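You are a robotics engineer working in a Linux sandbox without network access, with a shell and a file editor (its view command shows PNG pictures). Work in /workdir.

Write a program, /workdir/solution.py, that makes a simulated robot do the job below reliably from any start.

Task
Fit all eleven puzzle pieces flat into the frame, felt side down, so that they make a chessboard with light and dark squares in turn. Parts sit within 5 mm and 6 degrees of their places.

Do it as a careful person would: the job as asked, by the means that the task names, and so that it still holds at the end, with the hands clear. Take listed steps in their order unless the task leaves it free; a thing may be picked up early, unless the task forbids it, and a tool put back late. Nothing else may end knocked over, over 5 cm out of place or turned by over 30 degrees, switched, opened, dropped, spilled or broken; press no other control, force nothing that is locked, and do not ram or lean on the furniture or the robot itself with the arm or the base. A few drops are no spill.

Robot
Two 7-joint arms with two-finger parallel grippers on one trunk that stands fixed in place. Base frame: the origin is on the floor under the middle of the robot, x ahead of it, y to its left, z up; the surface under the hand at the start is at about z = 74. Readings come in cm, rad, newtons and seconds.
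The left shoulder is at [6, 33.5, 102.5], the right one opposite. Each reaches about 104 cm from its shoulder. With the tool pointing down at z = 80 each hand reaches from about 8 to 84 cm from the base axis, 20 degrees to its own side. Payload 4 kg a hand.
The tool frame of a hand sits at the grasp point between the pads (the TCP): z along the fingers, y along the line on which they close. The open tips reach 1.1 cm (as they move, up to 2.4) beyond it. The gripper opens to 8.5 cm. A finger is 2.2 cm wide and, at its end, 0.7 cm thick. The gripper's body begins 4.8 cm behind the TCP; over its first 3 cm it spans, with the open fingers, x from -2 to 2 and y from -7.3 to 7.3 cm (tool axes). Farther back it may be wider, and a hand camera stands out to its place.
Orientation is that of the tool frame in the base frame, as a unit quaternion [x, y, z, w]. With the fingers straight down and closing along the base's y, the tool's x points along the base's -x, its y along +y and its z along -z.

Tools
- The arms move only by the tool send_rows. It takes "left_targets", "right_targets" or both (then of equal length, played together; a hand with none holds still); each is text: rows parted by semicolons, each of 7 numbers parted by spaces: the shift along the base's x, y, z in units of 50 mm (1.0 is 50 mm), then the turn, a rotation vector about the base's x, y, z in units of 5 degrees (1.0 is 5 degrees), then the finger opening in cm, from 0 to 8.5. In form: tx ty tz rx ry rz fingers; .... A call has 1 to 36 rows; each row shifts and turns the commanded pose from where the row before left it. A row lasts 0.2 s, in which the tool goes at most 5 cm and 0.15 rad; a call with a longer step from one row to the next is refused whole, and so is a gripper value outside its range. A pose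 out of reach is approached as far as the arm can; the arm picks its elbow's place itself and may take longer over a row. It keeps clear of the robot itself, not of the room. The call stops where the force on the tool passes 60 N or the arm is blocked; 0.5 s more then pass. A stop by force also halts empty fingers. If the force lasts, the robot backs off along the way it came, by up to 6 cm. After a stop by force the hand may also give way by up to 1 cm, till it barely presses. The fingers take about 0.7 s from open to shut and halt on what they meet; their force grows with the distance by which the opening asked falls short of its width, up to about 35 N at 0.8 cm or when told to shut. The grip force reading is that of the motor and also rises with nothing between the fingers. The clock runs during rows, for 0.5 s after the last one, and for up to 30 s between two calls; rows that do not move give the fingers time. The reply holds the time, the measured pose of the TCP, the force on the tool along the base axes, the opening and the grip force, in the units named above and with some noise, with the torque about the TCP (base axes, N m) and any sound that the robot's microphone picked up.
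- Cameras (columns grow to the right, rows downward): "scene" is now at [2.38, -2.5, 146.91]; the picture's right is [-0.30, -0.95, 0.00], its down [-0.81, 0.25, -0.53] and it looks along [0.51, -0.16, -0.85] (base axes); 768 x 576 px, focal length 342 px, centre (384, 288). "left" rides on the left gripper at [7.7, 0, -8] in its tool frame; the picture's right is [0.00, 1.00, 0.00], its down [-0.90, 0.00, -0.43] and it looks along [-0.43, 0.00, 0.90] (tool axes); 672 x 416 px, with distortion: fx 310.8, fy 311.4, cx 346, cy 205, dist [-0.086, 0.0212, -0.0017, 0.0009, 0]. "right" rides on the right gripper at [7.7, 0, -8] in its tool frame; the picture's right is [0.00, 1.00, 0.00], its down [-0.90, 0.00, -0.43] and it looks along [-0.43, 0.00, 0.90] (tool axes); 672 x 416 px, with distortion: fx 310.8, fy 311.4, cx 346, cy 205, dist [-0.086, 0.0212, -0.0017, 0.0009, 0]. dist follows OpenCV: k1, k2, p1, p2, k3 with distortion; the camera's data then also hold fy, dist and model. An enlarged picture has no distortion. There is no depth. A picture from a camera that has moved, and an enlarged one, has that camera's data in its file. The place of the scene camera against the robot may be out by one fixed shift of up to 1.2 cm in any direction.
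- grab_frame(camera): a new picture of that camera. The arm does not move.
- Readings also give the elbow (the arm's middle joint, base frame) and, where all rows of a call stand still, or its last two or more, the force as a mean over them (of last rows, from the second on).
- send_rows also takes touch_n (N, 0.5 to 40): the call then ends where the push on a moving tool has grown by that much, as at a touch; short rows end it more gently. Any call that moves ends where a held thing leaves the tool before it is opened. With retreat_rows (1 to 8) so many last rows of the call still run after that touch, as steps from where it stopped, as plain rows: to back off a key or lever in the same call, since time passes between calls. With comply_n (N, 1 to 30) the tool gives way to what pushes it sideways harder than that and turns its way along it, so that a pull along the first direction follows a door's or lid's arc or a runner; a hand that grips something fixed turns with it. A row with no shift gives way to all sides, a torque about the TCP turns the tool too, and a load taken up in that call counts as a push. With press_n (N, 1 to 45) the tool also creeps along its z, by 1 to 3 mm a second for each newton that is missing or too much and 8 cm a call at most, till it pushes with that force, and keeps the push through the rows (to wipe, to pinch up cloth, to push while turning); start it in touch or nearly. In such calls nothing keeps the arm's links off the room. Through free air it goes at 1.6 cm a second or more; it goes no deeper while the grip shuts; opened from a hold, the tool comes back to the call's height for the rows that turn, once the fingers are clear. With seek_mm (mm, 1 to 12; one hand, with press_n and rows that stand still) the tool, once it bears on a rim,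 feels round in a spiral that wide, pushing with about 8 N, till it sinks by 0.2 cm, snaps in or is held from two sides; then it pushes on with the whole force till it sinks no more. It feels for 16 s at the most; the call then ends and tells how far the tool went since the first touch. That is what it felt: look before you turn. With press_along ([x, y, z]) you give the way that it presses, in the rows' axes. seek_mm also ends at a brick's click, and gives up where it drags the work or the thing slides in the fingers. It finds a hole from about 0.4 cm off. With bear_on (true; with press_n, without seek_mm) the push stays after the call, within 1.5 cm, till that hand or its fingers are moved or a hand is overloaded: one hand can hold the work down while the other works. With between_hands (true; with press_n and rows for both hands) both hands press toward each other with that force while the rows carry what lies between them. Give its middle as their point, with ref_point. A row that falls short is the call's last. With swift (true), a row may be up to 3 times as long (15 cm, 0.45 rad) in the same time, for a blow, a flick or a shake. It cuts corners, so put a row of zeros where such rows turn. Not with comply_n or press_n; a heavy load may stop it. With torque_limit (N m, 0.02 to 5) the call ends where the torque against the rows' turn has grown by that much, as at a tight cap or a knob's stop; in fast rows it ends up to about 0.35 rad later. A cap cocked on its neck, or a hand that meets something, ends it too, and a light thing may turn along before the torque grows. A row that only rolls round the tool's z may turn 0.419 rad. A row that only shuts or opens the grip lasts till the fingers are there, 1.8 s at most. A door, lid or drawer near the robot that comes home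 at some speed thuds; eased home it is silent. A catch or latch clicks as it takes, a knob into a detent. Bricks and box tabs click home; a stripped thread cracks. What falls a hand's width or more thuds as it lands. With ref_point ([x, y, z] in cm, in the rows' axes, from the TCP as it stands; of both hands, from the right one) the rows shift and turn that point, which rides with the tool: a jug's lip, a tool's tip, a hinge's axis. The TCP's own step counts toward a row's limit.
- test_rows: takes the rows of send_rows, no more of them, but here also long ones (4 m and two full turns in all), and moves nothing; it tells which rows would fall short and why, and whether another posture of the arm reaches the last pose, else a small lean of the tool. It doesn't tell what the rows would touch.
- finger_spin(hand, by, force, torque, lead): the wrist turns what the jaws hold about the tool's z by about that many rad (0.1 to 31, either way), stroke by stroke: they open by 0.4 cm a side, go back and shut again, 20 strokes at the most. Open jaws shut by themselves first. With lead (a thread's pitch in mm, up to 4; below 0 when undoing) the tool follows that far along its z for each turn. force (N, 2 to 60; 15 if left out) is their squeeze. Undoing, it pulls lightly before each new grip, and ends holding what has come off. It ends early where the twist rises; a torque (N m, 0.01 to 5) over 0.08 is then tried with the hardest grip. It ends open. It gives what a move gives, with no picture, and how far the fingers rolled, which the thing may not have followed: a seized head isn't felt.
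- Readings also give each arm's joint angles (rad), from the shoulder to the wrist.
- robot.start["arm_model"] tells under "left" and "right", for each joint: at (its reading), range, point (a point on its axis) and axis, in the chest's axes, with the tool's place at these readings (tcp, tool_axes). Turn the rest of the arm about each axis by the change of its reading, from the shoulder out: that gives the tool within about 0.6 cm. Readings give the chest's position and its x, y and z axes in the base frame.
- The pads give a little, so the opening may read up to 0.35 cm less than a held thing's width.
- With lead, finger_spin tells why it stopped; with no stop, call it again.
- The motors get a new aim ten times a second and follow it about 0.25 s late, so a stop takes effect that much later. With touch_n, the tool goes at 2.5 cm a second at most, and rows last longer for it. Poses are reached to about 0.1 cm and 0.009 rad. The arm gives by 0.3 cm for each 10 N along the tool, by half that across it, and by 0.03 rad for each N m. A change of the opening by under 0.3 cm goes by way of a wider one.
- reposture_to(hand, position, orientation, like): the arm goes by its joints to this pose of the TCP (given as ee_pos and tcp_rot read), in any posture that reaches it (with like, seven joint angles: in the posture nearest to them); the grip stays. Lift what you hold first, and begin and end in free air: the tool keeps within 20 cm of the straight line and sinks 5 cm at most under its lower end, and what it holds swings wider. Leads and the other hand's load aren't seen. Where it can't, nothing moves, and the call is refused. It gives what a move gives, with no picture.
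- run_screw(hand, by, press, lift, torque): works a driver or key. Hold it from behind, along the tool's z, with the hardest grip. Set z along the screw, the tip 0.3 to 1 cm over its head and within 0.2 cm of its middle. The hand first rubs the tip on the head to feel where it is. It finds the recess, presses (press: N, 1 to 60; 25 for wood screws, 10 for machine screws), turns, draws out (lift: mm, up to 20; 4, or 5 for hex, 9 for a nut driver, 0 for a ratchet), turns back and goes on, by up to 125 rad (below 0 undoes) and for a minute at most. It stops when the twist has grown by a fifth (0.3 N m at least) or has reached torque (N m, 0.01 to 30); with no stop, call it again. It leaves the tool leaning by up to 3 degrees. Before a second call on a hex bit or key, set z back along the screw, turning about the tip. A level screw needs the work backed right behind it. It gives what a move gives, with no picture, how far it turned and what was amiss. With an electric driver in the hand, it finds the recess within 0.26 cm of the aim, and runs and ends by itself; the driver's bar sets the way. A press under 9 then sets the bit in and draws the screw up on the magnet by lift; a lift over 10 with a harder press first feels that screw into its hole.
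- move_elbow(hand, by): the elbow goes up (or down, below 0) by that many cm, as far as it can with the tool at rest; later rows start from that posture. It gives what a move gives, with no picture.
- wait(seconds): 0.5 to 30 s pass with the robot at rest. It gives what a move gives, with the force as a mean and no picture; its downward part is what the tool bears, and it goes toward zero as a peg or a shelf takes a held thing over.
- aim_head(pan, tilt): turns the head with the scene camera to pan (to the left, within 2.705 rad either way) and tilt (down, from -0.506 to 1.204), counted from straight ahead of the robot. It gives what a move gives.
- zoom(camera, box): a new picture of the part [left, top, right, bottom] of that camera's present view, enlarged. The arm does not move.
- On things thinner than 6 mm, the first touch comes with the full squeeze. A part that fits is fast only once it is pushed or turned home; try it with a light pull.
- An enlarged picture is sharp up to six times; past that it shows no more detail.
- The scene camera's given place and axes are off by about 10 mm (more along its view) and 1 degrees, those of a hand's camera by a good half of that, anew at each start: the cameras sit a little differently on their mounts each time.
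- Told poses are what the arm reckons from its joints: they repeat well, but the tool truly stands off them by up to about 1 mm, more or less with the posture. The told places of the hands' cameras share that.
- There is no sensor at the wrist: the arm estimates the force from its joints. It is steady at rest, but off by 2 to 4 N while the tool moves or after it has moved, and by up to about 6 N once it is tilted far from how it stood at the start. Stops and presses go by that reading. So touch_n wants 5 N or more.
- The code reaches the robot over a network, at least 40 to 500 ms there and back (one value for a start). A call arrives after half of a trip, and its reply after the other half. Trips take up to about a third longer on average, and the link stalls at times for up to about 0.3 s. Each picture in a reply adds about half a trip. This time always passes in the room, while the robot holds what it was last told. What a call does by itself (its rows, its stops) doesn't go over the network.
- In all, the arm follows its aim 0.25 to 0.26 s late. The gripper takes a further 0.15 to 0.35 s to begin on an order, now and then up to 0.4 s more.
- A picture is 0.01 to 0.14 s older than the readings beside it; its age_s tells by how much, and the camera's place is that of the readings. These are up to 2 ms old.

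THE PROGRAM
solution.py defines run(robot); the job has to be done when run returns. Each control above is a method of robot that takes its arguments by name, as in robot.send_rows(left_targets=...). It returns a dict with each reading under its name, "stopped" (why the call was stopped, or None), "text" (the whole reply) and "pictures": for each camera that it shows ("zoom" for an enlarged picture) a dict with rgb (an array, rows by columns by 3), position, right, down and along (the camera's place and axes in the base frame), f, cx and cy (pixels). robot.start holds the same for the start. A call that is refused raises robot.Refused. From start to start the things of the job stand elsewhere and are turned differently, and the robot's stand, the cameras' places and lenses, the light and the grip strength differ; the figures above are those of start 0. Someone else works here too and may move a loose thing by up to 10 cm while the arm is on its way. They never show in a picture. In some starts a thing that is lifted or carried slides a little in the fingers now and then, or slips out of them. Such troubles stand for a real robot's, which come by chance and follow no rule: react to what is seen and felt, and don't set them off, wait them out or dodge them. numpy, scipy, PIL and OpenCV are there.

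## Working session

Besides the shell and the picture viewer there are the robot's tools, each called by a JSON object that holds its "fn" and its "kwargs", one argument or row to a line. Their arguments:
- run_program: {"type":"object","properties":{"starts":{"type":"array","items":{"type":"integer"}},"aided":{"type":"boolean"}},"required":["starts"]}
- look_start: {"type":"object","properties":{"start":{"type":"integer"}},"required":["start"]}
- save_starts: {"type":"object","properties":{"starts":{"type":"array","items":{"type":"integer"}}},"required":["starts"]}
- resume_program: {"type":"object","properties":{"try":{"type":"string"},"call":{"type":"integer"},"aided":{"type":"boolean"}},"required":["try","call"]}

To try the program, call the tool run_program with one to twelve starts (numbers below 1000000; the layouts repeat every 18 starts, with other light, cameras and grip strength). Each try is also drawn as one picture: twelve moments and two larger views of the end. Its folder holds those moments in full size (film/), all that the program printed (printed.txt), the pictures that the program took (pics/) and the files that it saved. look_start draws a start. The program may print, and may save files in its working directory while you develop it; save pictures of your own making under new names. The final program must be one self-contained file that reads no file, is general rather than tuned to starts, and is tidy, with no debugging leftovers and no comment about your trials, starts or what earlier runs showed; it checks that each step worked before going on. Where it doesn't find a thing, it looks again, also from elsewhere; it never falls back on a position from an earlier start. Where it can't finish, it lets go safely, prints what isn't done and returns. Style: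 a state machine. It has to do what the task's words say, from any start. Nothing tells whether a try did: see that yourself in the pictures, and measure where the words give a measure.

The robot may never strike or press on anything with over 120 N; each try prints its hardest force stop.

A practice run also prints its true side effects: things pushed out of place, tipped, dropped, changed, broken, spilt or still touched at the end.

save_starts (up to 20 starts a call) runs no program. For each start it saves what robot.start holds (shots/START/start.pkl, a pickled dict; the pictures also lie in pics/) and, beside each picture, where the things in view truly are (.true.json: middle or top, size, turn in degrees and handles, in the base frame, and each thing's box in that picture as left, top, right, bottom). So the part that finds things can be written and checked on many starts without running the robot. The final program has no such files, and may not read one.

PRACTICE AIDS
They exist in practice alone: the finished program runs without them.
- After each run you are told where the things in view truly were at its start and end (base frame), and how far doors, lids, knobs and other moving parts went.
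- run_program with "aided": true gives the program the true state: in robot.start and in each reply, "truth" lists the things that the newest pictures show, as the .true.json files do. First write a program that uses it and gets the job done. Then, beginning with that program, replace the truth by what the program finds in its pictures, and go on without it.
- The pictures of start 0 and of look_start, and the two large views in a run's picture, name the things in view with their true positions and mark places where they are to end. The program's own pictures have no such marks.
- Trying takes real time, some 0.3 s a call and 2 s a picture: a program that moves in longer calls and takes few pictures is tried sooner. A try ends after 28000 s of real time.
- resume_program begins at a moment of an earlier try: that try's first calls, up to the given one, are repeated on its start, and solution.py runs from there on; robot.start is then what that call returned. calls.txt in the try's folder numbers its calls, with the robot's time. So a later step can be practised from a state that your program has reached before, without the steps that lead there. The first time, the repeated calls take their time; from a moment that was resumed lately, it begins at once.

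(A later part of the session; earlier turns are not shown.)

{"fn": "run_program", "kwargs": {
  "starts": [0],
  "aided": true
}}

```text
start 0: the program ran to its end; ended at 37 s after 30 calls; force stops 0; side effects: none; picture: runs/003_start0/film.png
truly, at the start (base frame, cm): puzzle frame middle [48.7, -12.0, 74.8], turned -90.0 degrees; puzzle piece middle [32.5, -1.5, 74.9], turned 86.0 degrees; puzzle piece middle [57.8, -40.7, 74.9], turned 13.0 degrees; puzzle piece middle [71.8, -16.3, 74.9], turned 116.0 degrees; puzzle piece middle [69.1, 5.9, 74.9], turned -149.0 degrees; puzzle piece middle [31.3, -35.9, 74.9], turned -59.0 degrees; puzzle piece middle [42.4, 18.3, 74.9], turned -68.0 degrees; puzzle piece middle [57.4, 25.7, 74.9], turned 13.0 degrees; puzzle piece middle [42.7, -50.9, 74.9], turned 146.0 degrees; puzzle piece middle [32.2, 8.3, 74.9], turned -91.0 degrees; puzzle piece middle [32.0, -21.9, 74.9], turned -127.0 degrees; puzzle piece middle [41.3, 7.4, 74.9], turned -63.0 degrees; trackball ball middle [44.3, -39.1, 76.5], turned 152.0 degrees; small dish middle [44.3, -39.1, 75.1], turned -116.0 degrees
truly, at the end (base frame, cm): puzzle frame middle [48.7, -12.0, 74.8], turned -90.0 degrees; puzzle piece middle [32.5, -1.5, 74.9], turned 86.0 degrees; puzzle piece middle [57.8, -40.7, 74.9], turned 13.0 degrees; puzzle piece middle [71.8, -16.3, 74.9], turned 116.0 degrees; puzzle piece middle [69.1, 5.9, 74.9], turned -149.0 degrees; puzzle piece middle [31.3, -35.9, 74.9], turned -59.0 degrees; puzzle piece middle [42.4, 18.3, 74.9], turned -68.0 degrees; puzzle piece middle [57.4, 25.7, 74.9], turned 13.0 degrees; puzzle piece middle [42.7, -50.9, 74.9], turned 146.0 degrees; puzzle piece middle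 [32.2, 8.3, 74.9], turned -91.0 degrees; puzzle piece middle [32.0, -21.9, 74.9], turned -127.0 degrees; puzzle piece middle [41.3, 7.4, 74.9], turned -63.0 degrees; trackball ball middle [44.3, -39.1, 76.5], turned 152.0 degrees; small dish middle [44.3, -39.1, 75.1], turned -116.0 degrees; new gear middle [44.7, -66.0, 76.0], turned -90.0 degrees
ht_tcp_rot: [-0.001, 1.0, 0.003, 0.0]
right_contact_force: [1.0, -0.4, 0.7]
right_moment: [0.22, 0.05, -0.15]
right_grip_width: 8.53
right_gripper_force: 0.0
right_joint angles: [-0.836, 0.379, -1.098, 1.564, 0.333, 1.407, 2.855]
right_elbow: [15.4, -44.72, 141.8]
left joints allow a turn about the tool's z of: [0.175, -6.283]
chest position: [0.01, -0.0, 102.46]
chest axes: [[1.0, 0.0, 0.0], [0.0, 1.0, 0.0], [0.0, 0.0, 1.0]]
head pan, tilt: [-0.302, 1.007]
move left [35.70581792  8.3        87.46438228] 8 3.0702812671661377 []
clock: 33.6
left_ee_pos: [35.62, 8.29, 87.47]
left_tcp_rot: [0.0, 0.976, 0.002, -0.22]
left_contact_force: [0.7, 1.3, -0.7]
left_moment: [-0.35, 0.27, 0.14]
left_grip_width: 8.53
left_gripper_force: 0.0
left_joint angles: [0.272, 0.702, -0.403, 1.609, 0.002, 1.241, 2.505]
left_elbow: [32.09, 26.31, 134.8]
right_ee_pos: [45.02, -35.08, 105.98]
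right_tcp_rot: [-0.001, 1.0, 0.003, -0.001]
right_contact_force: [0.2, 2.5, -0.5]
right_moment: [-0.13, -0.07, -0.13]
right_grip_width: 8.53
right_gripper_force: 0.1
right_joint angles: [-0.834, 0.38, -1.098, 1.562, 0.333, 1.408, 2.855]
right_elbow: [15.49, -44.79, 141.78]
left joints allow a turn about the tool's z of: [1.571, -6.283]
chest position: [-0.0, -0.0, 102.46]
chest axes: [[1.0, 0.0, 0.0001], [0.0, 1.0, 0.0], [-0.0001, 0.0, 1.0]]
head pan, tilt: [-0.302, 1.007]
move left [44.80581792  7.4        87.46438228] 3 3.720586061477661 []
clock: 35.9
left_ee_pos: [44.8, 7.43, 87.53]
left_tcp_rot: [0.0, 0.975, 0.001, -0.221]
left_contact_force: [1.0, -0.4, -2.9]
left_moment: [-0.07, 0.26, 0.15]
left_grip_width: 8.53
left_gripper_force: 0.1
left_joint angles: [0.264, 0.862, -0.382, 1.258, 0.052, 1.443, 2.55]
left_elbow: [36.78, 25.31, 129.99]
right_ee_pos: [45.03, -35.08, 105.98]
right_tcp_rot: [-0.001, 1.0, 0.003, 0.0]
right_contact_force: [0.0, -0.5, -0.2]
right_moment: [0.29, -0.05, -0.19]
right_grip_width: 8.53
right_gripper_force: 0.2
right_joint angles: [-0.834, 0.379, -1.098, 1.562, 0.333, 1.407, 2.855]
right_elbow: [15.49, -44.79, 141.78]
left joints allow a turn about the tool's z of: [1.222, -6.283]
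chest position: [0.01, -0.0, 102.46]
chest axes: [[1.0, 0.0, 0.0], [0.0, 1.0, 0.0], [0.0, 0.0, 1.0]]
head pan, tilt: [-0.302, 1.007]
{'position': array([  2.38,  -2.5 , 146.91]), 'right': array([-0.2979, -0.9546,  0.    ]), 'down': array([-0.8071,  0.2519, -0.534 ]), 'along': array([ 0.5098, -0.1591, -0.8455]), 'f': 1312.5, 'cx': 384.0, 'cy': 337.9, 'age_s': 0.034, 'rgb': (576, 768, 3)}
```

```bash
cd /workdir; ls runs/003_start0 runs/003_start0/pics | tr '\n' ' '; cat runs/003_start0/calls.txt | cut -c1-150; grep -v '^left_\|^right_\|^chest\|^head' runs/003_start0/printed.txt | cut -c1-700 | head -60; grep ee_pos runs/003_start0/printed.txt | head -20
```

```text
runs/003_start0: calls.txt film film.png pics printed.txt solution.py  runs/003_start0/pics: 000_left.json 000_left.png 000_right.json 000_right.png 000_scene.json 000_scene.png 003_right.json 003_right.png 004_zoom.json 004_zoom.png 005_zoom.json 005_zoom.png 006_zoom.json 006_zoom.png 009_zoom.json 009_zoom.png 011_zoom.json 011_zoom.png 013_zoom.json 013_zoom.png 016_zoom.json 016_zoom.png 018_zoom.json 018_zoom.png 020_zoom.json 020_zoom.png 024_zoom.json 024_zoom.png 027_zoom.json 027_zoom.png 029_zoom.json 029_zoom.png 031_zoom.json 031_zoom.png 034_zoom.json 034_zoom.png 035_zoom.json 035_zoom.png 1 1.9 s send_rows
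2 3.8 s send_rows
3 4.0 s grab_frame
4 4.3 s zoom
5 4.6 s zoom
6 4.9 s zoom
7 6.8 s send_rows
8 6.9 s zoom
9 10.1 s send_rows
10 10.3 s zoom
11 11.5 s send_rows
12 11.7 s zoom
13 14.6 s send_rows
14 14.7 s zoom
15 16.5 s send_rows
16 16.7 s zoom
17 19.3 s send_rows
18 19.5 s zoom
19 21.8 s send_rows
20 25.7 s send_rows
21 25.9 s zoom
22 28.9 s send_rows
23 29.1 s zoom
24 30.9 s send_rows
25 31.1 s zoom
26 33.6 s send_rows
27 33.8 s zoom
28 35.9 s send_rows
29 36.1 s zoom
30 36.4 s zoom
['Refused', '_answer', '_n', 'start']
[{'name': 'puzzle frame', 'centre': [48.7, -12.0, 74.8], 'size': [19.3, 19.3, 1.6], 'yaw': -90.0, 'tilt': 0, 'foot_top_z': [74.0, 75.6]}, {'name': 'puzzle piece', 'centre': [32.5, -1.5, 74.9], 'size': [3.9, 7.9, 1.8], 'yaw': 86.0, 'tilt': 0, 'foot_top_z': [74.0, 75.8]}, {'name': 'puzzle piece', 'centre': [57.8, -40.7, 74.9], 'size': [5.9, 5.9, 1.8], 'yaw': 13.0, 'tilt': 0, 'foot_top_z': [74.0, 75.8]}, {'name': 'puzzle piece', 'centre': [71.8, -16.3, 74.9], 'size': [7.9, 3.9, 1.8], 'yaw': 116.0, 'tilt': 0, 'foot_top_z': [74.0, 75.8]}, {'name': 'puzzle piece', 'centre': [69.1, 5.9, 74.9], 'size': [3.9, 7.9, 1.8], 'yaw': -149.0, 'tilt': 0, 'foot_top_z': [74.0, 75.8]}, {'name': 'puzzle piece', '
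move left [42, 35, 106] 5 3.0916521549224854 []
clock: 1.9
left joints allow a turn about the tool's z of: [0.0, -6.283]
move right [ 52.20581792 -12.          87.46438228] 6 2.9490373134613037 []
clock: 3.8
right joints allow a turn about the tool's z of: [6.283, -0.698]
2.2209632396698 taken dict_keys(['stopped', 'text', 'taken', 'truth', 'pictures'])
2.2854971885681152 1.28 times; it has an f, cx and cy of its own {'position': array([ 48.68, -12.04,  97.93]), 'right': array([-5.e-03,  1.e+00,  8.e-04]), 'down': array([ 1.    ,  0.005 , -0.0018]), 'along': array([-1.8e-03,  8.0e-04, -1.0e+00]), 'f': 399.3, 'cx': 336.5, 'cy': 207.0, 'age_s': 0.021, 'rgb': (416, 672, 3)}
{'position': array([ 48.67, -12.04,  97.94]), 'right': array([-5.1e-03,  1.0e+00,  9.0e-04]), 'down': array([ 1.    ,  0.0051, -0.0016]), 'along': array([-1.6e-03,  8.0e-04, -1.0e+00]), 'f': 1735.4, 'cx': 854.0, 'cy': 836.0, 'age_s': 0.02, 'rgb': (416, 672, 3)}
{'position': array([ 48.67, -12.04,  97.95]), 'right': array([-5.1e-03,  1.0e+00,  8.0e-04]), 'down': array([ 1.    ,  0.0051, -0.0014]), 'along': array([-1.4e-03,  8.0e-04, -1.0e+00]), 'f': 283.0, 'cx': 347.3, 'cy': 203.3, 'age_s': 0.042, 'rgb': (416, 672, 3)}
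move right [36.00581792 -1.5        87.46438228] 5 3.2827725410461426 []
clock: 6.8
right joints allow a turn about the tool's z of: [6.283, -1.571]
move right [ 61.30581792 -40.7         87.46438228] 12 5.6540515422821045 []
clock: 10.1
right joints allow a turn about the tool's z of: [6.283, 0.0]
move right [ 75.30581792 -16.3         87.46438228] 8 2.416100263595581 []
clock: 11.5
right hand out of reach, approached as far as the arm can: row 2 (row 2: joint 6, 7 at its end (1 is at the shoulder); short by 1.1 cm and 0.0 rad)
right joints allow a turn about the tool's z of: [6.283, 0.0]
move right [ 34.80581792 -35.9         87.46438228] 8 4.9351606369018555 []
clock: 14.6
right joints allow a turn about the tool's z of: [6.283, -1.222]
move right [ 46.20581792 -50.9         87.46438228] 5 3.021427631378174 []
clock: 16.5
right joints allow a turn about the tool's z of: [6.283, -0.349]
move right [ 35.50581792 -21.9         87.46438228] 8 3.4856367111206055 []
clock: 19.3
right joints allow a turn about the tool's z of: [6.283, -1.571]
move right [45, -35, 106] 7 4.600668907165527 []
clock: 21.8
right joints allow a turn about the tool's z of: [6.283, -0.873]
move left [72.60581792  5.9        87.46438228] 12 8.575590372085571 []
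clock: 25.7
left hand out of reach, approached as far as the arm can: row 9 (row 9: joint 6 at its end (1 is at the shoulder); short by 0.9 cm and 0.017 rad)
left joints allow a turn about the tool's z of: [0.175, -5.934]
move left [45.90581792 18.3        87.46438228] 5 4.858591079711914 []
clock: 28.9
left joints allow a turn about the tool's z of: [1.222, -6.283]
move left [60.90581792 25.7        87.46438228] 5 2.8865482807159424 []
clock: 30.9
left joints allow a turn about the tool's z of: [0.175, -6.283]
move left [35.70581792  8.3        87.46438228] 8 3.0702812671661377 []
clock: 33.6
left joints allow a turn about the tool's z of: [1.571, -6.283]
move left [44.80581792  7.4        87.46438228] 3 3.720586061477661 []
clock: 35.9
left joints allow a turn about the tool's z of: [1.222, -6.283]
{'position': array([  2.38,  -2.5 , 146.91]), 'right': array([-0.2979, -0.9546,  0.    ]), 'down': array([-0.8071,  0.2519, -0.534 ]), 'along': array([ 0.5098, -0.1591, -0.8455]), 'f': 1312.5, 'cx': 384.0, 'cy': 337.9, 'age_s': 0.034, 'rgb': (576, 768, 3)}
left_ee_pos: [41.96, 34.97, 106.02]
right_ee_pos: [49.82, -21.76, 105.02]
left_ee_pos: [41.98, 34.97, 106.0]
right_ee_pos: [52.21, -11.95, 87.47]
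left_ee_pos: [41.99, 34.97, 105.99]
right_ee_pos: [35.94, -1.56, 87.45]
left_ee_pos: [41.98, 34.97, 106.0]
right_ee_pos: [61.34, -40.67, 87.39]
left_ee_pos: [41.99, 35.01, 105.99]
right_ee_pos: [64.21, -35.48, 87.52]
left_ee_pos: [41.99, 34.98, 105.99]
right_ee_pos: [34.67, -35.85, 87.32]
left_ee_pos: [41.98, 34.98, 106.01]
right_ee_pos: [46.25, -50.89, 87.46]
left_ee_pos: [41.98, 35.0, 105.99]
right_ee_pos: [35.56, -21.87, 87.54]
left_ee_pos: [41.99, 34.97, 105.99]
right_ee_pos: [45.01, -35.09, 105.98]
left_ee_pos: [64.28, 13.72, 92.4]
right_ee_pos: [45.01, -35.1, 105.99]
```

```bash
cd /workdir; python3 -c "
import cv2, numpy as np
P='runs/003_start0/pics/'
ims=[cv2.imread(P+n+'.png') for n in ['003_right','004_zoom','005_zoom','006_zoom']]
cv2.imwrite('tmp/a.png',np.vstack([np.hstack(ims[:2]),np.hstack(ims[2:])]))
ims=[cv2.imread(P+n+'_zoom.png')[:,120:552] for n in '009 011 013 016 018 020 024 027 029 031 034'.split()]
ims.append(ims[0]*0)
cv2.imwrite('tmp/b.png',np.vstack([np.hstack(ims[i:i+4]) for i in (0,4,8)]))
"
```

```text
(no output)
```

View /workdir/tmp/a.png

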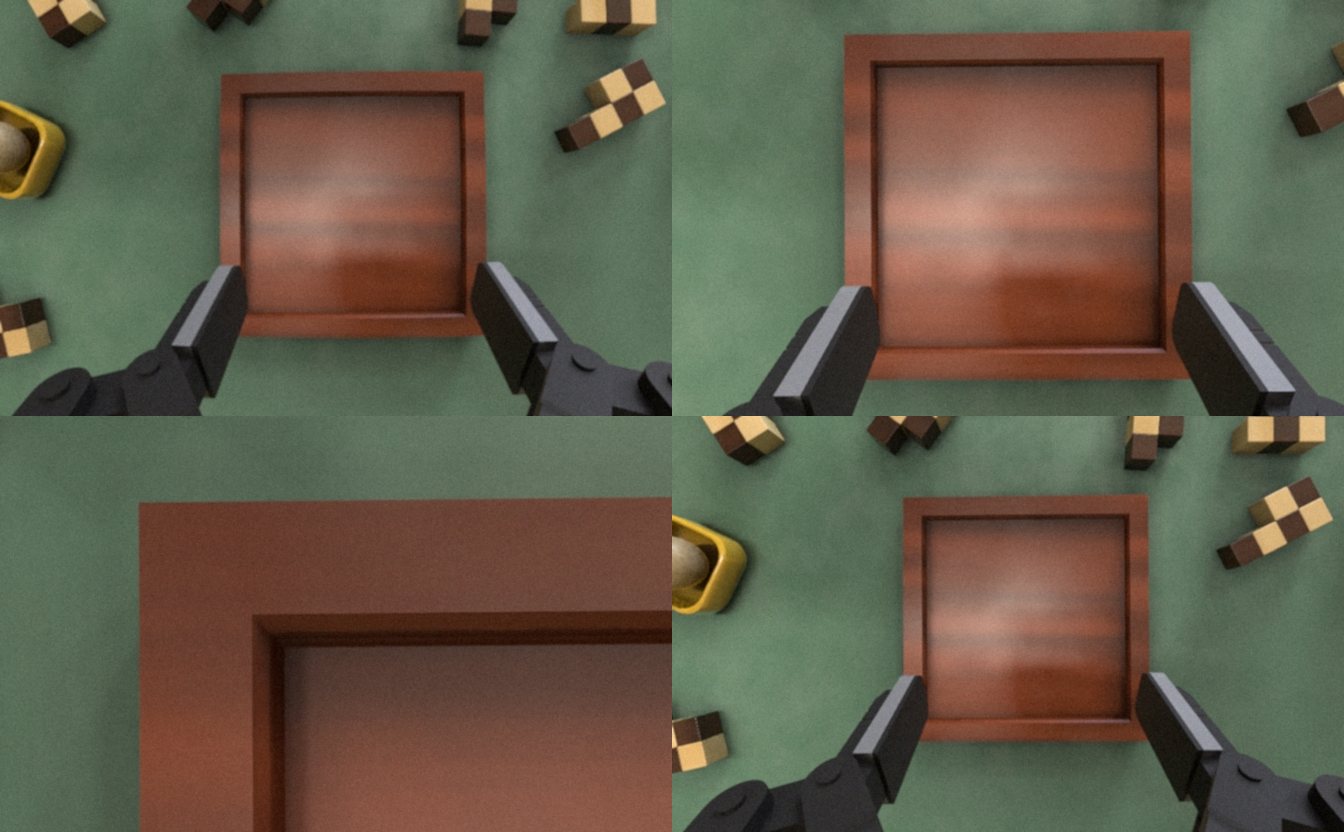

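View /workdir/tmp/b.png

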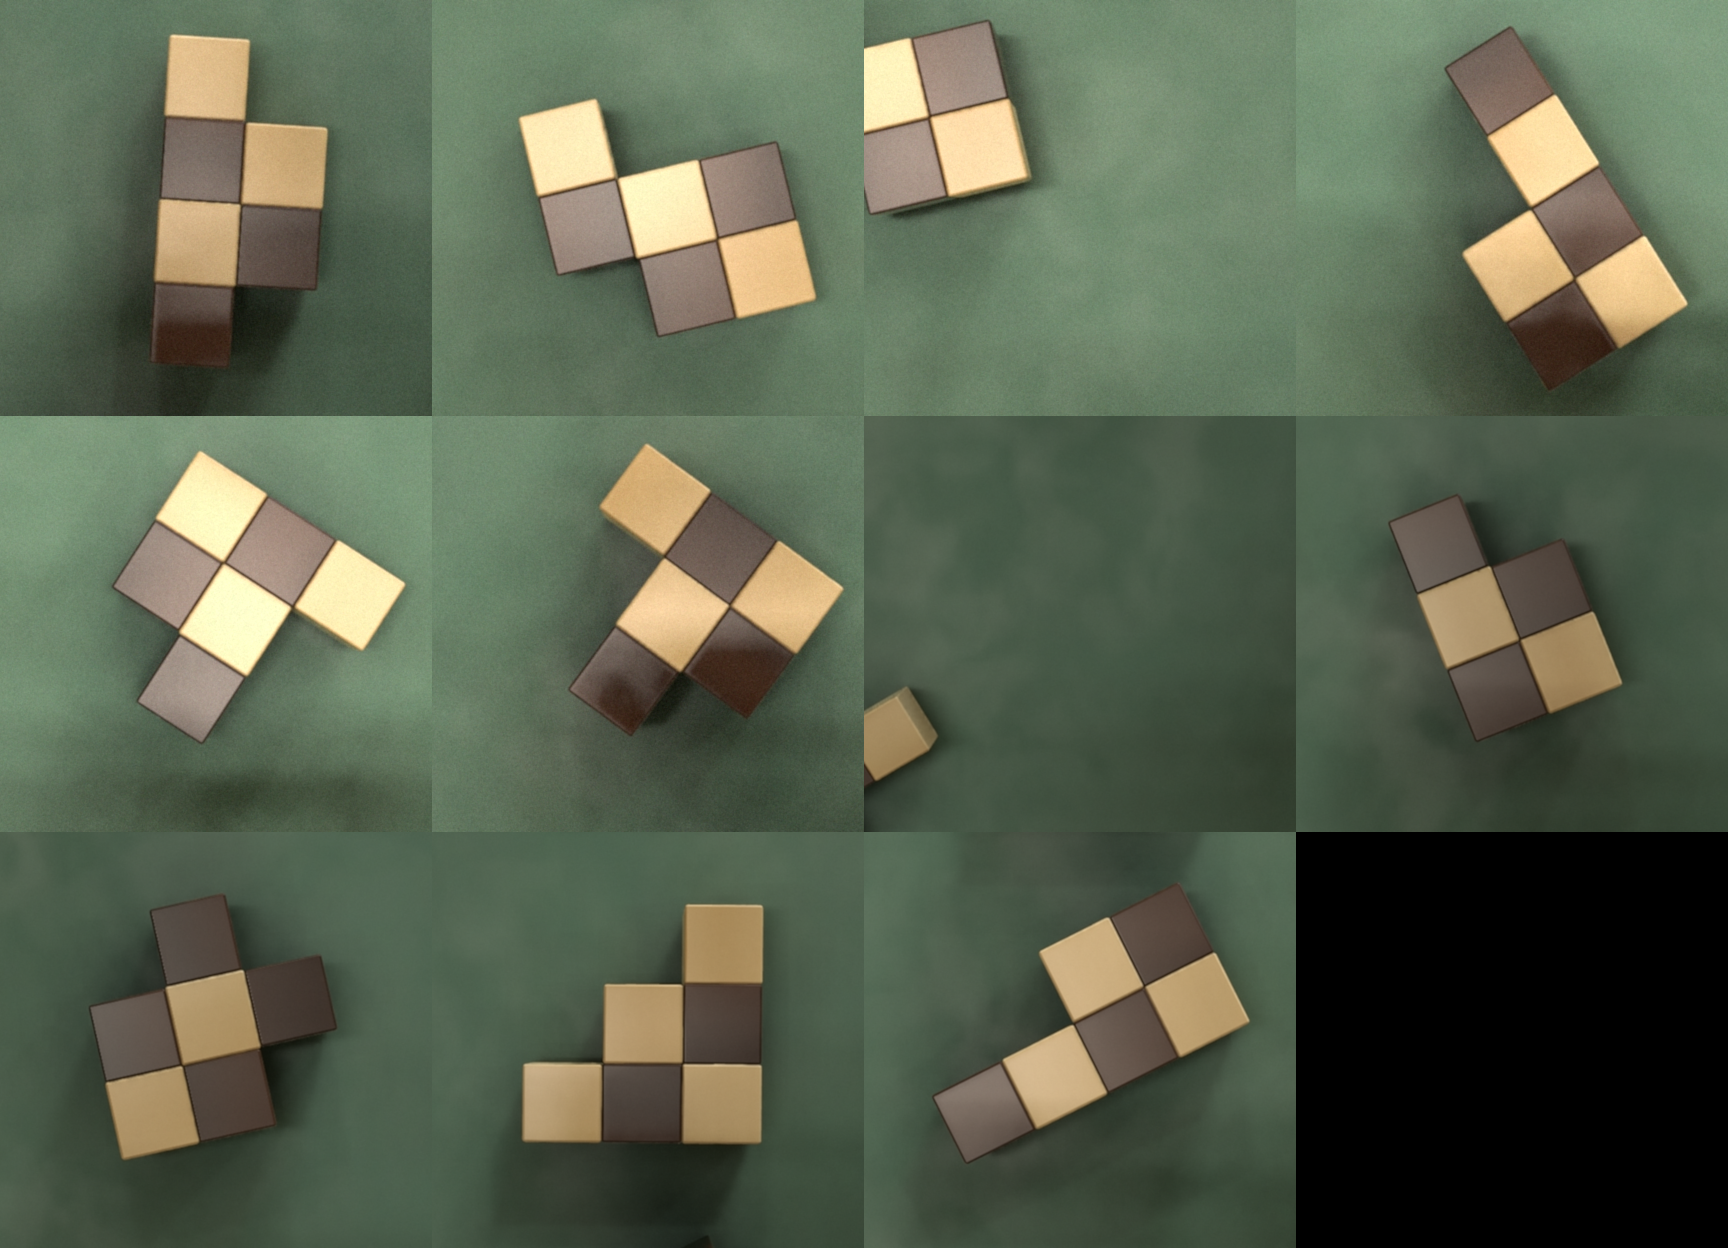

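View /workdir/runs/003_start0/pics/035_zoom.png

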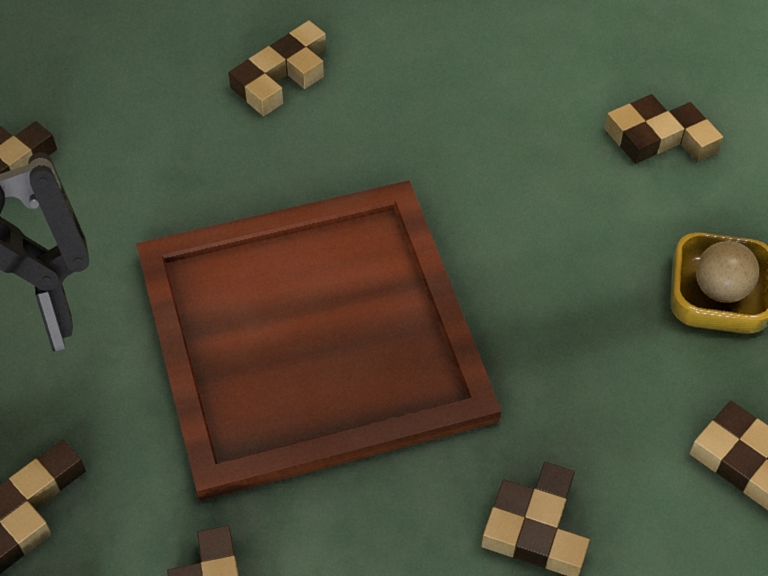

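```bash
cd /workdir; mkdir -p dev; cat > dev/exlib.py <<'EOF'
import numpy as np, time, pickle
from scipy.spatial.transform import Rotation as Ro
np.set_printoptions(precision=3,suppress=True,linewidth=200)
def rot(psi,th=0):
    psi,th=np.radians([psi,th]); u=np.array([np.cos(psi),np.sin(psi),0]); k=np.array([0,0,1.])
    x=np.cos(th)*u+np.sin(th)*k; z=np.sin(th)*u-np.cos(th)*k
    return np.column_stack([x,np.cross(z,x),z])
class A:
    def __init__(s,robot,h):
        s.robot=robot;s.h=h;r=robot.start;s.r=r
        s.p=np.array(r[h+'_ee_pos']);s.R=Ro.from_quat(r[h+'_tcp_rot']).as_matrix();s.g=8.5
    def sync(s):
        r=s.r;h=s.h
        s.p=np.array(r[h+'_ee_pos']);s.R=Ro.from_quat(r[h+'_tcp_rot']).as_matrix()
    def show(s,tag):
        r=s.r;h=s.h
        e=np.array(r[h+'_ee_pos'])-s.p; w=Ro.from_matrix(Ro.from_quat(r[h+'_tcp_rot']).as_matrix()@s.R.T).as_rotvec()
        extra=[l for l in r['text'].split('\n') if not l.startswith(('left_','right_','chest','head','clock')) and 'joints allow' not in l]
        print(tag,'t',r['clock'],'p',r[h+'_ee_pos'],'err',e,np.degrees(w),'F',r[h+'_contact_force'],'g',r[h+'_grip_width'],r[h+'_gripper_force'],'q',r[h+'_joint angles'],r['stopped'],extra)
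    def move(s,p=None,R=None,g=None,step=4,still=0,tag='move',**k):
        p=s.p if p is None else np.array(p,float); R=s.R if R is None else R; g=s.g if g is None else g
        d=p-s.p; w=Ro.from_matrix(R@s.R.T).as_rotvec()
        n=int(max(1,np.ceil(np.linalg.norm(d)/step),np.ceil(np.linalg.norm(w)/0.14)))
        row=' '.join('%.5f'%v for v in [*(d/5/n),*(np.degrees(w)/5/n),g])
        s.r=s.robot.send_rows(**{s.h+'_targets':';'.join([row]*n+['0 0 0 0 0 0 %.3f'%g]*still)},**k)
        s.p,s.R,s.g=p,R,g
        s.show(tag)
        if s.r['stopped']: s.sync()
        return s.r
    def wait(s,t):
        s.r=s.robot.wait(seconds=t); s.show('wait')
    def zoom(s,box=(0,0,672,416)):
        z=s.robot.zoom(camera=s.h,box=list(box)); pic=z['pictures']['zoom']
        LOG.append(dict(pic=pic,p=s.p,R=s.R,r={k:v for k,v in s.r.items() if k!='pictures'},truth=z.get('truth')))
        print('zoom',len(LOG)-1,pic['position'],s.R.T@(pic['position']-np.array(s.r[s.h+'_ee_pos'])))
LOG=[]
def save(): pickle.dump(LOG,open('log.pkl','wb'))
EOF
cat dev/exlib.py > solution.py; cat >> solution.py <<'EOF'
def run(robot):
    L=A(robot,'left');a=A(robot,'right')
    L.move([35,45,106])
    a.move([48.7,-12,95],rot(90))
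    for i in range(3): a.wait(0.5)
    c=np.array([48.7,-12,75.6])
    def look(psi,th,dist,c=c):
        R=rot(psi,th); along=R@np.array([-0.43,0,0.903])
        a.move(c-dist*along-R@np.array([7.7,0,-8])+1.5*R[:,0],R,still=3)
    for psi,th,d in [(90,25,22),(0,25,22),(-90,25,22),(-90,0,24),(0,0,24),(90,0,24)]:
        look(psi,th,d); a.zoom([120,30,572,330])
    a.move([48.7,-12,82],rot(0),g=2.5)
    for i in range(3): a.wait(0.5)
    for d in [(0.02,0,0),(0.02,0,0),(0,0.03,0),(0,-0.03,0),(0,0,-0.5),(0,0,-0.5),(0,0,-1),(0,0,-1)]:
        a.move(a.p+d,tag=str(d))
    a.wait(1)
    a.move(a.p+[0,0,-2.5],step=0.1,touch_n=6,tag='floor')
    a.wait(0.5)
    a.move(tag='zero')
    a.move([48.7,-12,81]); a.move([48.7,-28,81])
    for g in (0,2,4,6,8.5):
        a.move([48.7,-28,77.3 if g<7 else 76.3],g=g,still=4)
        a.move(a.p+[0,0,-2],step=0.1,touch_n=6,tag='table %s'%g)
        a.wait(0.5)
        a.move([48.7,-28,77.5])
    a.move([48.7,-28,85])
    save()
EOF
```

```text
(no output)
```

{"fn": "run_program", "kwargs": {
  "starts": [0]
}}

```text
start 0: the program ran to its end; ended at 94 s after 56 calls; force stops 0; side effects: none; picture: runs/004_start0/film.png
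truly, at the start (base frame, cm): puzzle frame middle [48.7, -12.0, 74.8], turned -90.0 degrees; puzzle piece middle [32.5, -1.5, 74.9], turned 86.0 degrees; puzzle piece middle [57.8, -40.7, 74.9], turned 13.0 degrees; puzzle piece middle [71.8, -16.3, 74.9], turned 116.0 degrees; puzzle piece middle [69.1, 5.9, 74.9], turned -149.0 degrees; puzzle piece middle [31.3, -35.9, 74.9], turned -59.0 degrees; puzzle piece middle [42.4, 18.3, 74.9], turned -68.0 degrees; puzzle piece middle [57.4, 25.7, 74.9], turned 13.0 degrees; puzzle piece middle [42.7, -50.9, 74.9], turned 146.0 degrees; puzzle piece middle [32.2, 8.3, 74.9], turned -91.0 degrees; puzzle piece middle [32.0, -21.9, 74.9], turned -127.0 degrees; puzzle piece middle [41.3, 7.4, 74.9], turned -63.0 degrees; trackball ball middle [44.3, -39.1, 76.5], turned 152.0 degrees; small dish middle [44.3, -39.1, 75.1], turned -116.0 degrees
truly, at the end (base frame, cm): puzzle frame middle [48.7, -12.0, 74.8], turned -90.0 degrees; puzzle piece middle [32.5, -1.5, 74.9], turned 86.0 degrees; puzzle piece middle [57.8, -40.7, 74.9], turned 13.0 degrees; puzzle piece middle [71.8, -16.3, 74.9], turned 116.0 degrees; puzzle piece middle [69.1, 5.9, 74.9], turned -149.0 degrees; puzzle piece middle [31.3, -35.9, 74.9], turned -59.0 degrees; puzzle piece middle [42.4, 18.3, 74.9], turned -68.0 degrees; puzzle piece middle [57.4, 25.7, 74.9], turned 13.0 degrees; puzzle piece middle [42.7, -50.9, 74.9], turned 146.0 degrees; puzzle piece middle [32.2, 8.3, 74.9], turned -91.0 degrees; puzzle piece middle [32.0, -21.9, 74.9], turned -127.0 degrees; puzzle piece middle [41.3, 7.4, 74.9], turned -63.0 degrees; trackball ball middle [44.3, -39.1, 76.5], turned 152.0 degrees; small dish middle [44.3, -39.1, 75.1], turned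 -116.0 degrees
 76.4 p [48.66, -27.99, 76.27] err [0.02 0.01 0.  ] [ 0.115  0.    -0.   ] F [-1.5, -0.3, 1.1] g 4.0 0.3 q [0.454, 0.75, 0.503, 1.927, -0.604, 0.62, 0.443] None []
move t 77.3 p [48.72, -27.98, 77.51] err [0.02 0.02 0.01] [ 0.115 -0.114 -0.   ] F [-0.8, 1.0, 0.8] g 4.0 0.0 q [0.466, 0.726, 0.522, 1.92, -0.581, 0.649, 0.424] None []
move t 79.0 p [48.73, -28.0, 77.28] err [ 0.03  0.   -0.02] [ 0.115  0.    -0.   ] F [0.5, -0.5, 0.1] g 6.0 0.1 q [0.463, 0.731, 0.518, 1.922, -0.585, 0.644, 0.428] None []
table 6 t 83.4 p [48.75, -27.95, 75.9] err [0.05 0.05 0.6 ] [0. 0. 0.] F [-0.9, 0.8, -1.4] g 6.0 0.2 q [0.447, 0.757, 0.492, 1.925, -0.604, 0.611, 0.442] stopped in row 19 (right hand): the force on the tool changed by as much as was asked; the commanded pose now lies on the row's line, as far along as the tool got ["stopped in row 19 (right hand): the force on the tool changed by as much as was asked; the commanded pose now lies on the row's line, as far along as the tool got"]
wait t 84.6 p [48.76, -27.95, 75.9] err [0.01 0.   0.  ] [0. 0. 0.] F [-1.1, -0.5, -1.1] g 6.0 0.5 q [0.447, 0.757, 0.492, 1.925, -0.604, 0.611, 0.442] None []
move t 85.5 p [48.7, -28.0, 77.52] err [0.   0.   0.02] [ 0.115 -0.114 -0.   ] F [0.6, 0.6, -1.7] g 6.0 0.0 q [0.463, 0.724, 0.515, 1.922, -0.576, 0.646, 0.421] None []
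move t 87.2 p [48.69, -28.03, 76.29] err [-0.01 -0.03 -0.01] [ 0.115 -0.114 -0.   ] F [2.1, 1.2, 0.3] g 8.48 0.1 q [0.447, 0.747, 0.494, 1.927, -0.595, 0.616, 0.436] None []
table 8.5 t 91.0 p [48.75, -28.03, 75.12] err [ 0.05 -0.03  0.82] [ 0.    -0.115  0.   ] F [-0.2, -2.2, 1.4] g 8.53 0.0 q [0.433, 0.771, 0.471, 1.929, -0.609, 0.586, 0.447] stopped in row 16 (right hand): the force on the tool changed by as much as was asked; the commanded pose now lies on the row's line, as far along as the tool got ["stopped in row 16 (right hand): the force on the tool changed by as much as was asked; the commanded pose now lies on the row's line, as far along as the tool got"]
wait t 92.3 p [48.75, -28.03, 75.12] err [0. 0. 0.] [0. 0. 0.] F [-0.2, -2.4, 1.0] g 8.53 0.3 q [0.433, 0.771, 0.471, 1.929, -0.609, 0.586, 0.449] None []
move t 93.2 p [48.65, -27.99, 77.45] err [-0.05  0.01 -0.05] [0.115 0.    0.   ] F [0.8, -0.6, -0.5] g 8.48 0.2 q [0.456, 0.723, 0.506, 1.925, -0.571, 0.639, 0.417] None []
move t 94.4 p [48.63, -27.99, 84.99] err [-0.07  0.01 -0.01] [ 0.115 -0.114 -0.   ] F [0.1, 0.0, -0.8] g 8.48 0.1 q [0.527, 0.581, 0.604, 1.871, -0.442, 0.824, 0.307] None []
```

```bash
cd /workdir; cut -c1-230 runs/004_start0/printed.txt | sed 's/stopped in row.*/STOP/'; ls runs/004_start0
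```

```text
move t 3.2 p [35.03, 45.06, 105.97] err [ 0.03  0.06 -0.03] [-0.229 -0.229 -0.115] F [0.6, -1.4, -0.8] g 8.53 0.1 q [-1.621, 0.391, -1.632, 1.766, 0.391, 1.41, 3.061] None []
move t 6.3 p [48.66, -11.97, 95.08] err [-0.04  0.03  0.08] [0.    0.162 0.162] F [0.8, -0.3, -0.8] g 8.53 0.1 q [0.113, 0.541, -0.538, 1.531, 0.29, 1.152, 0.866] None []
wait t 7.5 p [48.69, -11.99, 95.07] err [-0.01  0.01  0.07] [0.    0.162 0.162] F [0.4, -1.3, -0.2] g 8.53 0.1 q [0.113, 0.543, -0.538, 1.531, 0.291, 1.152, 0.867] None []
wait t 8.7 p [48.69, -11.99, 95.08] err [-0.01  0.01  0.08] [0.    0.162 0.162] F [-0.4, -0.9, -0.9] g 8.53 0.2 q [0.113, 0.543, -0.538, 1.531, 0.291, 1.152, 0.867] None []
wait t 9.9 p [48.69, -11.99, 95.08] err [-0.01  0.01  0.08] [0.    0.162 0.162] F [-0.7, -1.7, -1.3] g 8.53 0.1 q [0.113, 0.543, -0.538, 1.531, 0.291, 1.152, 0.867] None []
move t 12.0 p [48.75, -14.08, 87.79] err [ 0.05  -0.02   0.058] [0.084 0.044 0.176] F [0.7, -1.3, 0.2] g 8.53 0.1 q [-0.367, 0.679, -0.763, 1.824, 0.038, 0.679, 1.299] None []
zoom 0 [ 48.75 -10.57  98.25] [ 7.602 -0.    -7.997]
move t 16.0 p [46.71, -12.06, 87.77] err [ 0.07  -0.06   0.038] [-0.112 -0.07  -0.025] F [-1.5, 0.2, 1.2] g 8.53 0.0 q [1.169, 0.456, 0.696, 2.138, -0.185, 0.274, -0.41] None []
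zoom 1 [ 50.28 -12.06  98.21] [ 7.648  0.    -7.953]
move t 20.0 p [48.7, -10.06, 87.82] err [ 0.    -0.12   0.088] [0.171 0.176 0.044] F [-0.8, 0.3, -0.8] g 8.53 0.1 q [1.248, 1.03, 1.176, 1.391, -0.51, 1.381, -1.709] None []
zoom 2 [ 48.74 -13.73  98.22] [ 7.721 -0.04  -7.875]
move t 22.4 p [48.76, -16.2, 89.39] err [ 0.06  -0.08   0.118] [-0.081 -0.081  0.162] F [0.6, -0.2, -2.1] g 8.53 0.0 q [1.031, 0.714, 1.079, 1.724, -0.689, 1.134, -1.309] None []
zoom 3 [ 48.73 -23.93  97.34] [ 7.73  0.03 -7.95]
move t 26.4 p [52.82, -12.18, 89.31] err [ 0.    -0.18   0.038] [ 0.     0.115 -0.115] F [0.7, 0.7, -1.9] g 8.53 0.1 q [0.799, 0.681, 0.648, 1.517, -0.442, 1.096, -0.056] None []
zoom 4 [ 60.5  -12.2   97.26] [ 7.68  0.02 -7.95]
move t 30.4 p [48.73, -8.04, 89.33] err [ 0.03  -0.16   0.058] [-0.    -0.324 -0.324] F [2.1, 0.3, -0.6] g 8.53 0.1 q [0.686, 0.585, 0.248, 1.58, -0.161, 0.993, 1.176] None []
zoom 5 [48.71 -0.4  97.28] [ 7.64 -0.02 -7.95]
move t 33.8 p [48.73, -12.19, 82.03] err [ 0.03 -0.19  0.03] [ 0.115  0.229 -0.115] F [1.8, -2.5, 0.7] g 2.48 0.1 q [0.843, 0.724, 0.62, 1.733, -0.534, 0.862, 0.016] None []
wait t 35.0 p [48.72, -12.18, 82.03] err [ 0.02 -0.18  0.03] [0.115 0.229 0.115] F [0.1, -1.9, 0.5] g 2.48 0.1 q [0.841, 0.723, 0.618, 1.733, -0.532, 0.862, 0.017] None []
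wait t 36.2 p [48.73, -12.19, 82.03] err [ 0.03 -0.19  0.03] [0.115 0.229 0.115] F [0.2, -1.4, 0.5] g 2.48 0.1 q [0.841, 0.723, 0.618, 1.733, -0.532, 0.862, 0.017] None []
wait t 37.4 p [48.73, -12.19, 82.03] err [ 0.03 -0.19  0.03] [0.115 0.229 0.115] F [0.1, -1.1, 0.0] g 2.48 0.0 q [0.841, 0.723, 0.618, 1.733, -0.532, 0.862, 0.017] None []
(0.02, 0, 0) t 38.3 p [48.72, -12.18, 82.03] err [-0.   -0.18  0.03] [0.115 0.229 0.115] F [0.3, -0.8, -0.2] g 2.48 0.0 q [0.841, 0.723, 0.618, 1.733, -0.532, 0.862, 0.017] None []
(0.02, 0, 0) t 39.2 p [48.72, -12.18, 82.03] err [-0.02 -0.18  0.03] [0.115 0.229 0.115] F [0.4, -0.6, -0.1] g 2.48 0.1 q [0.841, 0.723, 0.618, 1.733, -0.532, 0.862, 0.017] None []
(0, 0.03, 0) t 40.1 p [48.76, -12.08, 82.04] err [ 0.02 -0.11  0.04] [0.    0.229 0.115] F [-1.0, -1.6, -0.5] g 2.48 0.2 q [0.843, 0.724, 0.618, 1.73, -0.532, 0.864, 0.016] None []
(0, -0.03, 0) t 41.0 p [48.75, -12.09, 82.03] err [ 0.01 -0.09  0.03] [0.    0.229 0.115] F [0.0, -1.0, -1.1] g 2.48 0.1 q [0.843, 0.724, 0.618, 1.73, -0.532, 0.864, 0.016] None []
(0, 0, -0.5) t 41.9 p [48.73, -12.17, 81.55] err [-0.01 -0.17  0.05] [0.115 0.229 0.115] F [0.2, 1.6, -0.8] g 2.48 0.1 q [0.838, 0.731, 0.611, 1.735, -0.538, 0.85, 0.021] None []
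(0, 0, -0.5) t 42.7 p [48.74, -12.17, 81.0] err [-0.   -0.17  0.  ] [0.    0.229 0.115] F [-0.1, 0.4, -1.1] g 2.48 0.0 q [0.833, 0.742, 0.604, 1.738, -0.545, 0.84, 0.026] None []
(0, 0, -1) t 43.6 p [48.78, -12.18, 80.04] err [ 0.04 -0.18  0.04] [0.    0.229 0.115] F [-1.4, -0.9, -1.2] g 2.48 0.0 q [0.826, 0.757, 0.592, 1.745, -0.557, 0.817, 0.035] None []
(0, 0, -1) t 44.5 p [48.78, -12.13, 79.01] err [ 0.04 -0.13  0.01] [0.    0.229 0.115] F [-0.5, -0.9, 0.0] g 2.48 0.1 q [0.817, 0.775, 0.578, 1.749, -0.569, 0.796, 0.044] None []
wait t 46.2 p [48.8, -12.13, 79.04] err [ 0.06 -0.13  0.04] [0.115 0.229 0.115] F [0.4, -0.4, 0.0] g 2.48 0.1 q [0.817, 0.773, 0.578, 1.749, -0.569, 0.794, 0.044] None []
floor t 51.3 p [48.75, -12.13, 77.19] err [ 0.01 -0.13  0.69] [0.    0.229 0.115] F [-0.9, 0.8, 0.9] g 2.48 0.1 q [0.815, 0.81, 0.574, 1.759, -0.611, 0.761, 0.077] STOP
wait t 52.5 p [48.76, -12.12, 77.19] err [0.01 0.01 0.  ] [0. 0. 0.] F [-0.5, 1.2, 0.4] g 2.48 0.0 q [0.813, 0.81, 0.574, 1.759, -0.611, 0.761, 0.077] None []
zero t 53.4 p [48.77, -12.12, 77.19] err [0.02 0.01 0.  ] [0. 0. 0.] F [-1.3, 1.1, 0.8] g 2.48 0.1 q [0.813, 0.81, 0.574, 1.759, -0.611, 0.761, 0.077] None []
move t 54.3 p [48.73, -12.04, 81.05] err [ 0.03 -0.04  0.05] [ 0.115 -0.229 -0.   ] F [-0.1, 0.8, -0.2] g 2.48 0.0 q [0.841, 0.742, 0.614, 1.742, -0.553, 0.84, 0.031] None []
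move t 55.8 p [48.72, -27.98, 81.0] err [0.02 0.02 0.  ] [ 0.344  0.    -0.001] F [1.2, -0.4, -1.8] g 2.48 0.1 q [0.511, 0.665, 0.593, 1.899, -0.541, 0.745, 0.394] None []
move t 57.5 p [48.68, -28.08, 77.28] err [-0.02 -0.08 -0.02] [ 0.115 -0.114 -0.   ] F [0.8, 0.3, -0.1] g 0.0 27.8 q [0.469, 0.733, 0.531, 1.922, -0.597, 0.651, 0.44] None []
table 0 t 60.9 p [48.72, -28.04, 76.4] err [ 0.02 -0.04  1.1 ] [ 0.115  0.    -0.   ] F [-0.2, 0.4, 1.6] g 0.0 28.2 q [0.459, 0.75, 0.515, 1.925, -0.609, 0.63, 0.449] STOP
wait t 62.0 p [48.74, -28.03, 76.4] err [0.02 0.01 0.  ] [0. 0. 0.] F [0.0, 0.5, 0.8] g 0.0 27.9 q [0.459, 0.75, 0.515, 1.923, -0.609, 0.63, 0.449] None []
move t 63.0 p [48.74, -27.94, 77.51] err [0.04 0.06 0.01] [ 0.    -0.115 -0.   ] F [2.4, 0.9, 0.4] g 0.0 27.8 q [0.473, 0.728, 0.531, 1.92, -0.59, 0.654, 0.431] None []
move t 64.7 p [48.73, -28.0, 77.32] err [0.03 0.   0.02] [ 0.    -0.115 -0.   ] F [0.3, 0.0, -1.4] g 2.0 0.0 q [0.469, 0.733, 0.527, 1.92, -0.592, 0.649, 0.435] None []
table 2 t 68.0 p [48.72, -28.02, 76.44] err [ 0.02 -0.02  1.14] [ 0.    -0.115 -0.   ] F [1.9, -1.3, -0.9] g 2.0 0.0 q [0.457, 0.749, 0.51, 1.923, -0.604, 0.628, 0.443] STOP
wait t 69.2 p [48.73, -28.02, 76.44] err [0.01 0.   0.  ] [0. 0. 0.] F [1.9, -1.6, -1.2] g 2.0 0.1 q [0.457, 0.749, 0.51, 1.923, -0.604, 0.628, 0.443] None []
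move t 70.1 p [48.7, -28.01, 77.54] err [ 0.   -0.01  0.04] [ 0.    -0.115 -0.   ] F [0.5, -0.7, -0.4] g 2.0 0.0 q [0.468, 0.726, 0.525, 1.922, -0.586, 0.651, 0.429] None []
move t 71.8 p [48.74, -27.93, 77.31] err [0.04 0.07 0.01] [0. 0. 0.] F [0.6, -1.9, -0.7] g 4.0 0.1 q [0.468, 0.731, 0.522, 1.922, -0.588, 0.648, 0.429] None []
table 4 t 75.2 p [48.64, -28.0, 76.27] err [-0.06  0.    0.97] [-0.115 -0.     0.   ] F [-1.5, -0.7, 1.4] g 4.0 0.2 q [0.454, 0.75, 0.503, 1.927, -0.604, 0.62, 0.443] STOP
wait t 76.4 p [48.66, -27.99, 76.27] err [0.02 0.01 0.  ] [ 0.115  0.    -0.   ] F [-1.5, -0.3, 1.1] g 4.0 0.3 q [0.454, 0.75, 0.503, 1.927, -0.604, 0.62, 0.443] None []
move t 77.3 p [48.72, -27.98, 77.51] err [0.02 0.02 0.01] [ 0.115 -0.114 -0.   ] F [-0.8, 1.0, 0.8] g 4.0 0.0 q [0.466, 0.726, 0.522, 1.92, -0.581, 0.649, 0.424] None []
move t 79.0 p [48.73, -28.0, 77.28] err [ 0.03  0.   -0.02] [ 0.115  0.    -0.   ] F [0.5, -0.5, 0.1] g 6.0 0.1 q [0.463, 0.731, 0.518, 1.922, -0.585, 0.644, 0.428] None []
table 6 t 83.4 p [48.75, -27.95, 75.9] err [0.05 0.05 0.6 ] [0. 0. 0.] F [-0.9, 0.8, -1.4] g 6.0 0.2 q [0.447, 0.757, 0.492, 1.925, -0.604, 0.611, 0.442] STOP
wait t 84.6 p [48.76, -27.95, 75.9] err [0.01 0.   0.  ] [0. 0. 0.] F [-1.1, -0.5, -1.1] g 6.0 0.5 q [0.447, 0.757, 0.492, 1.925, -0.604, 0.611, 0.442] None []
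move t 85.5 p [48.7, -28.0, 77.52] err [0.   0.   0.02] [ 0.115 -0.114 -0.   ] F [0.6, 0.6, -1.7] g 6.0 0.0 q [0.463, 0.724, 0.515, 1.922, -0.576, 0.646, 0.421] None []
move t 87.2 p [48.69, -28.03, 76.29] err [-0.01 -0.03 -0.01] [ 0.115 -0.114 -0.   ] F [2.1, 1.2, 0.3] g 8.48 0.1 q [0.447, 0.747, 0.494, 1.927, -0.595, 0.616, 0.436] None []
table 8.5 t 91.0 p [48.75, -28.03, 75.12] err [ 0.05 -0.03  0.82] [ 0.    -0.115  0.   ] F [-0.2, -2.2, 1.4] g 8.53 0.0 q [0.433, 0.771, 0.471, 1.929, -0.609, 0.586, 0.447] STOP
wait t 92.3 p [48.75, -28.03, 75.12] err [0. 0. 0.] [0. 0. 0.] F [-0.2, -2.4, 1.0] g 8.53 0.3 q [0.433, 0.771, 0.471, 1.929, -0.609, 0.586, 0.449] None []
move t 93.2 p [48.65, -27.99, 77.45] err [-0.05  0.01 -0.05] [0.115 0.    0.   ] F [0.8, -0.6, -0.5] g 8.48 0.2 q [0.456, 0.723, 0.506, 1.925, -0.571, 0.639, 0.417] None []
move t 94.4 p [48.63, -27.99, 84.99] err [-0.07  0.01 -0.01] [ 0.115 -0.114 -0.   ] F [0.1, 0.0, -0.8] g 8.48 0.1 q [0.527, 0.581, 0.604, 1.871, -0.442, 0.824, 0.307] None []
calls.txt
film
film.png
log.pkl
pics
printed.txt
solution.py
```

```bash
cd /workdir; python3 -c "
import cv2, numpy as np,pickle
L=pickle.load(open('runs/004_start0/log.pkl','rb'))
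ims=[l['pic']['rgb'][...,::-1] for l in L]
cv2.imwrite('tmp/a.png',np.vstack([np.hstack(ims[i:i+2]) for i in (0,2,4)]))
im=cv2.imread('runs/003_start0/pics/029_zoom.png')[60:340,200:470]
im2=cv2.imread('runs/003_start0/pics/005_zoom.png')[60:340,100:370]
cv2.imwrite('tmp/b.png',cv2.resize(np.hstack([im,im2]),None,fx=3,fy=3,interpolation=cv2.INTER_CUBIC))
"
```

```text
(no output)
```

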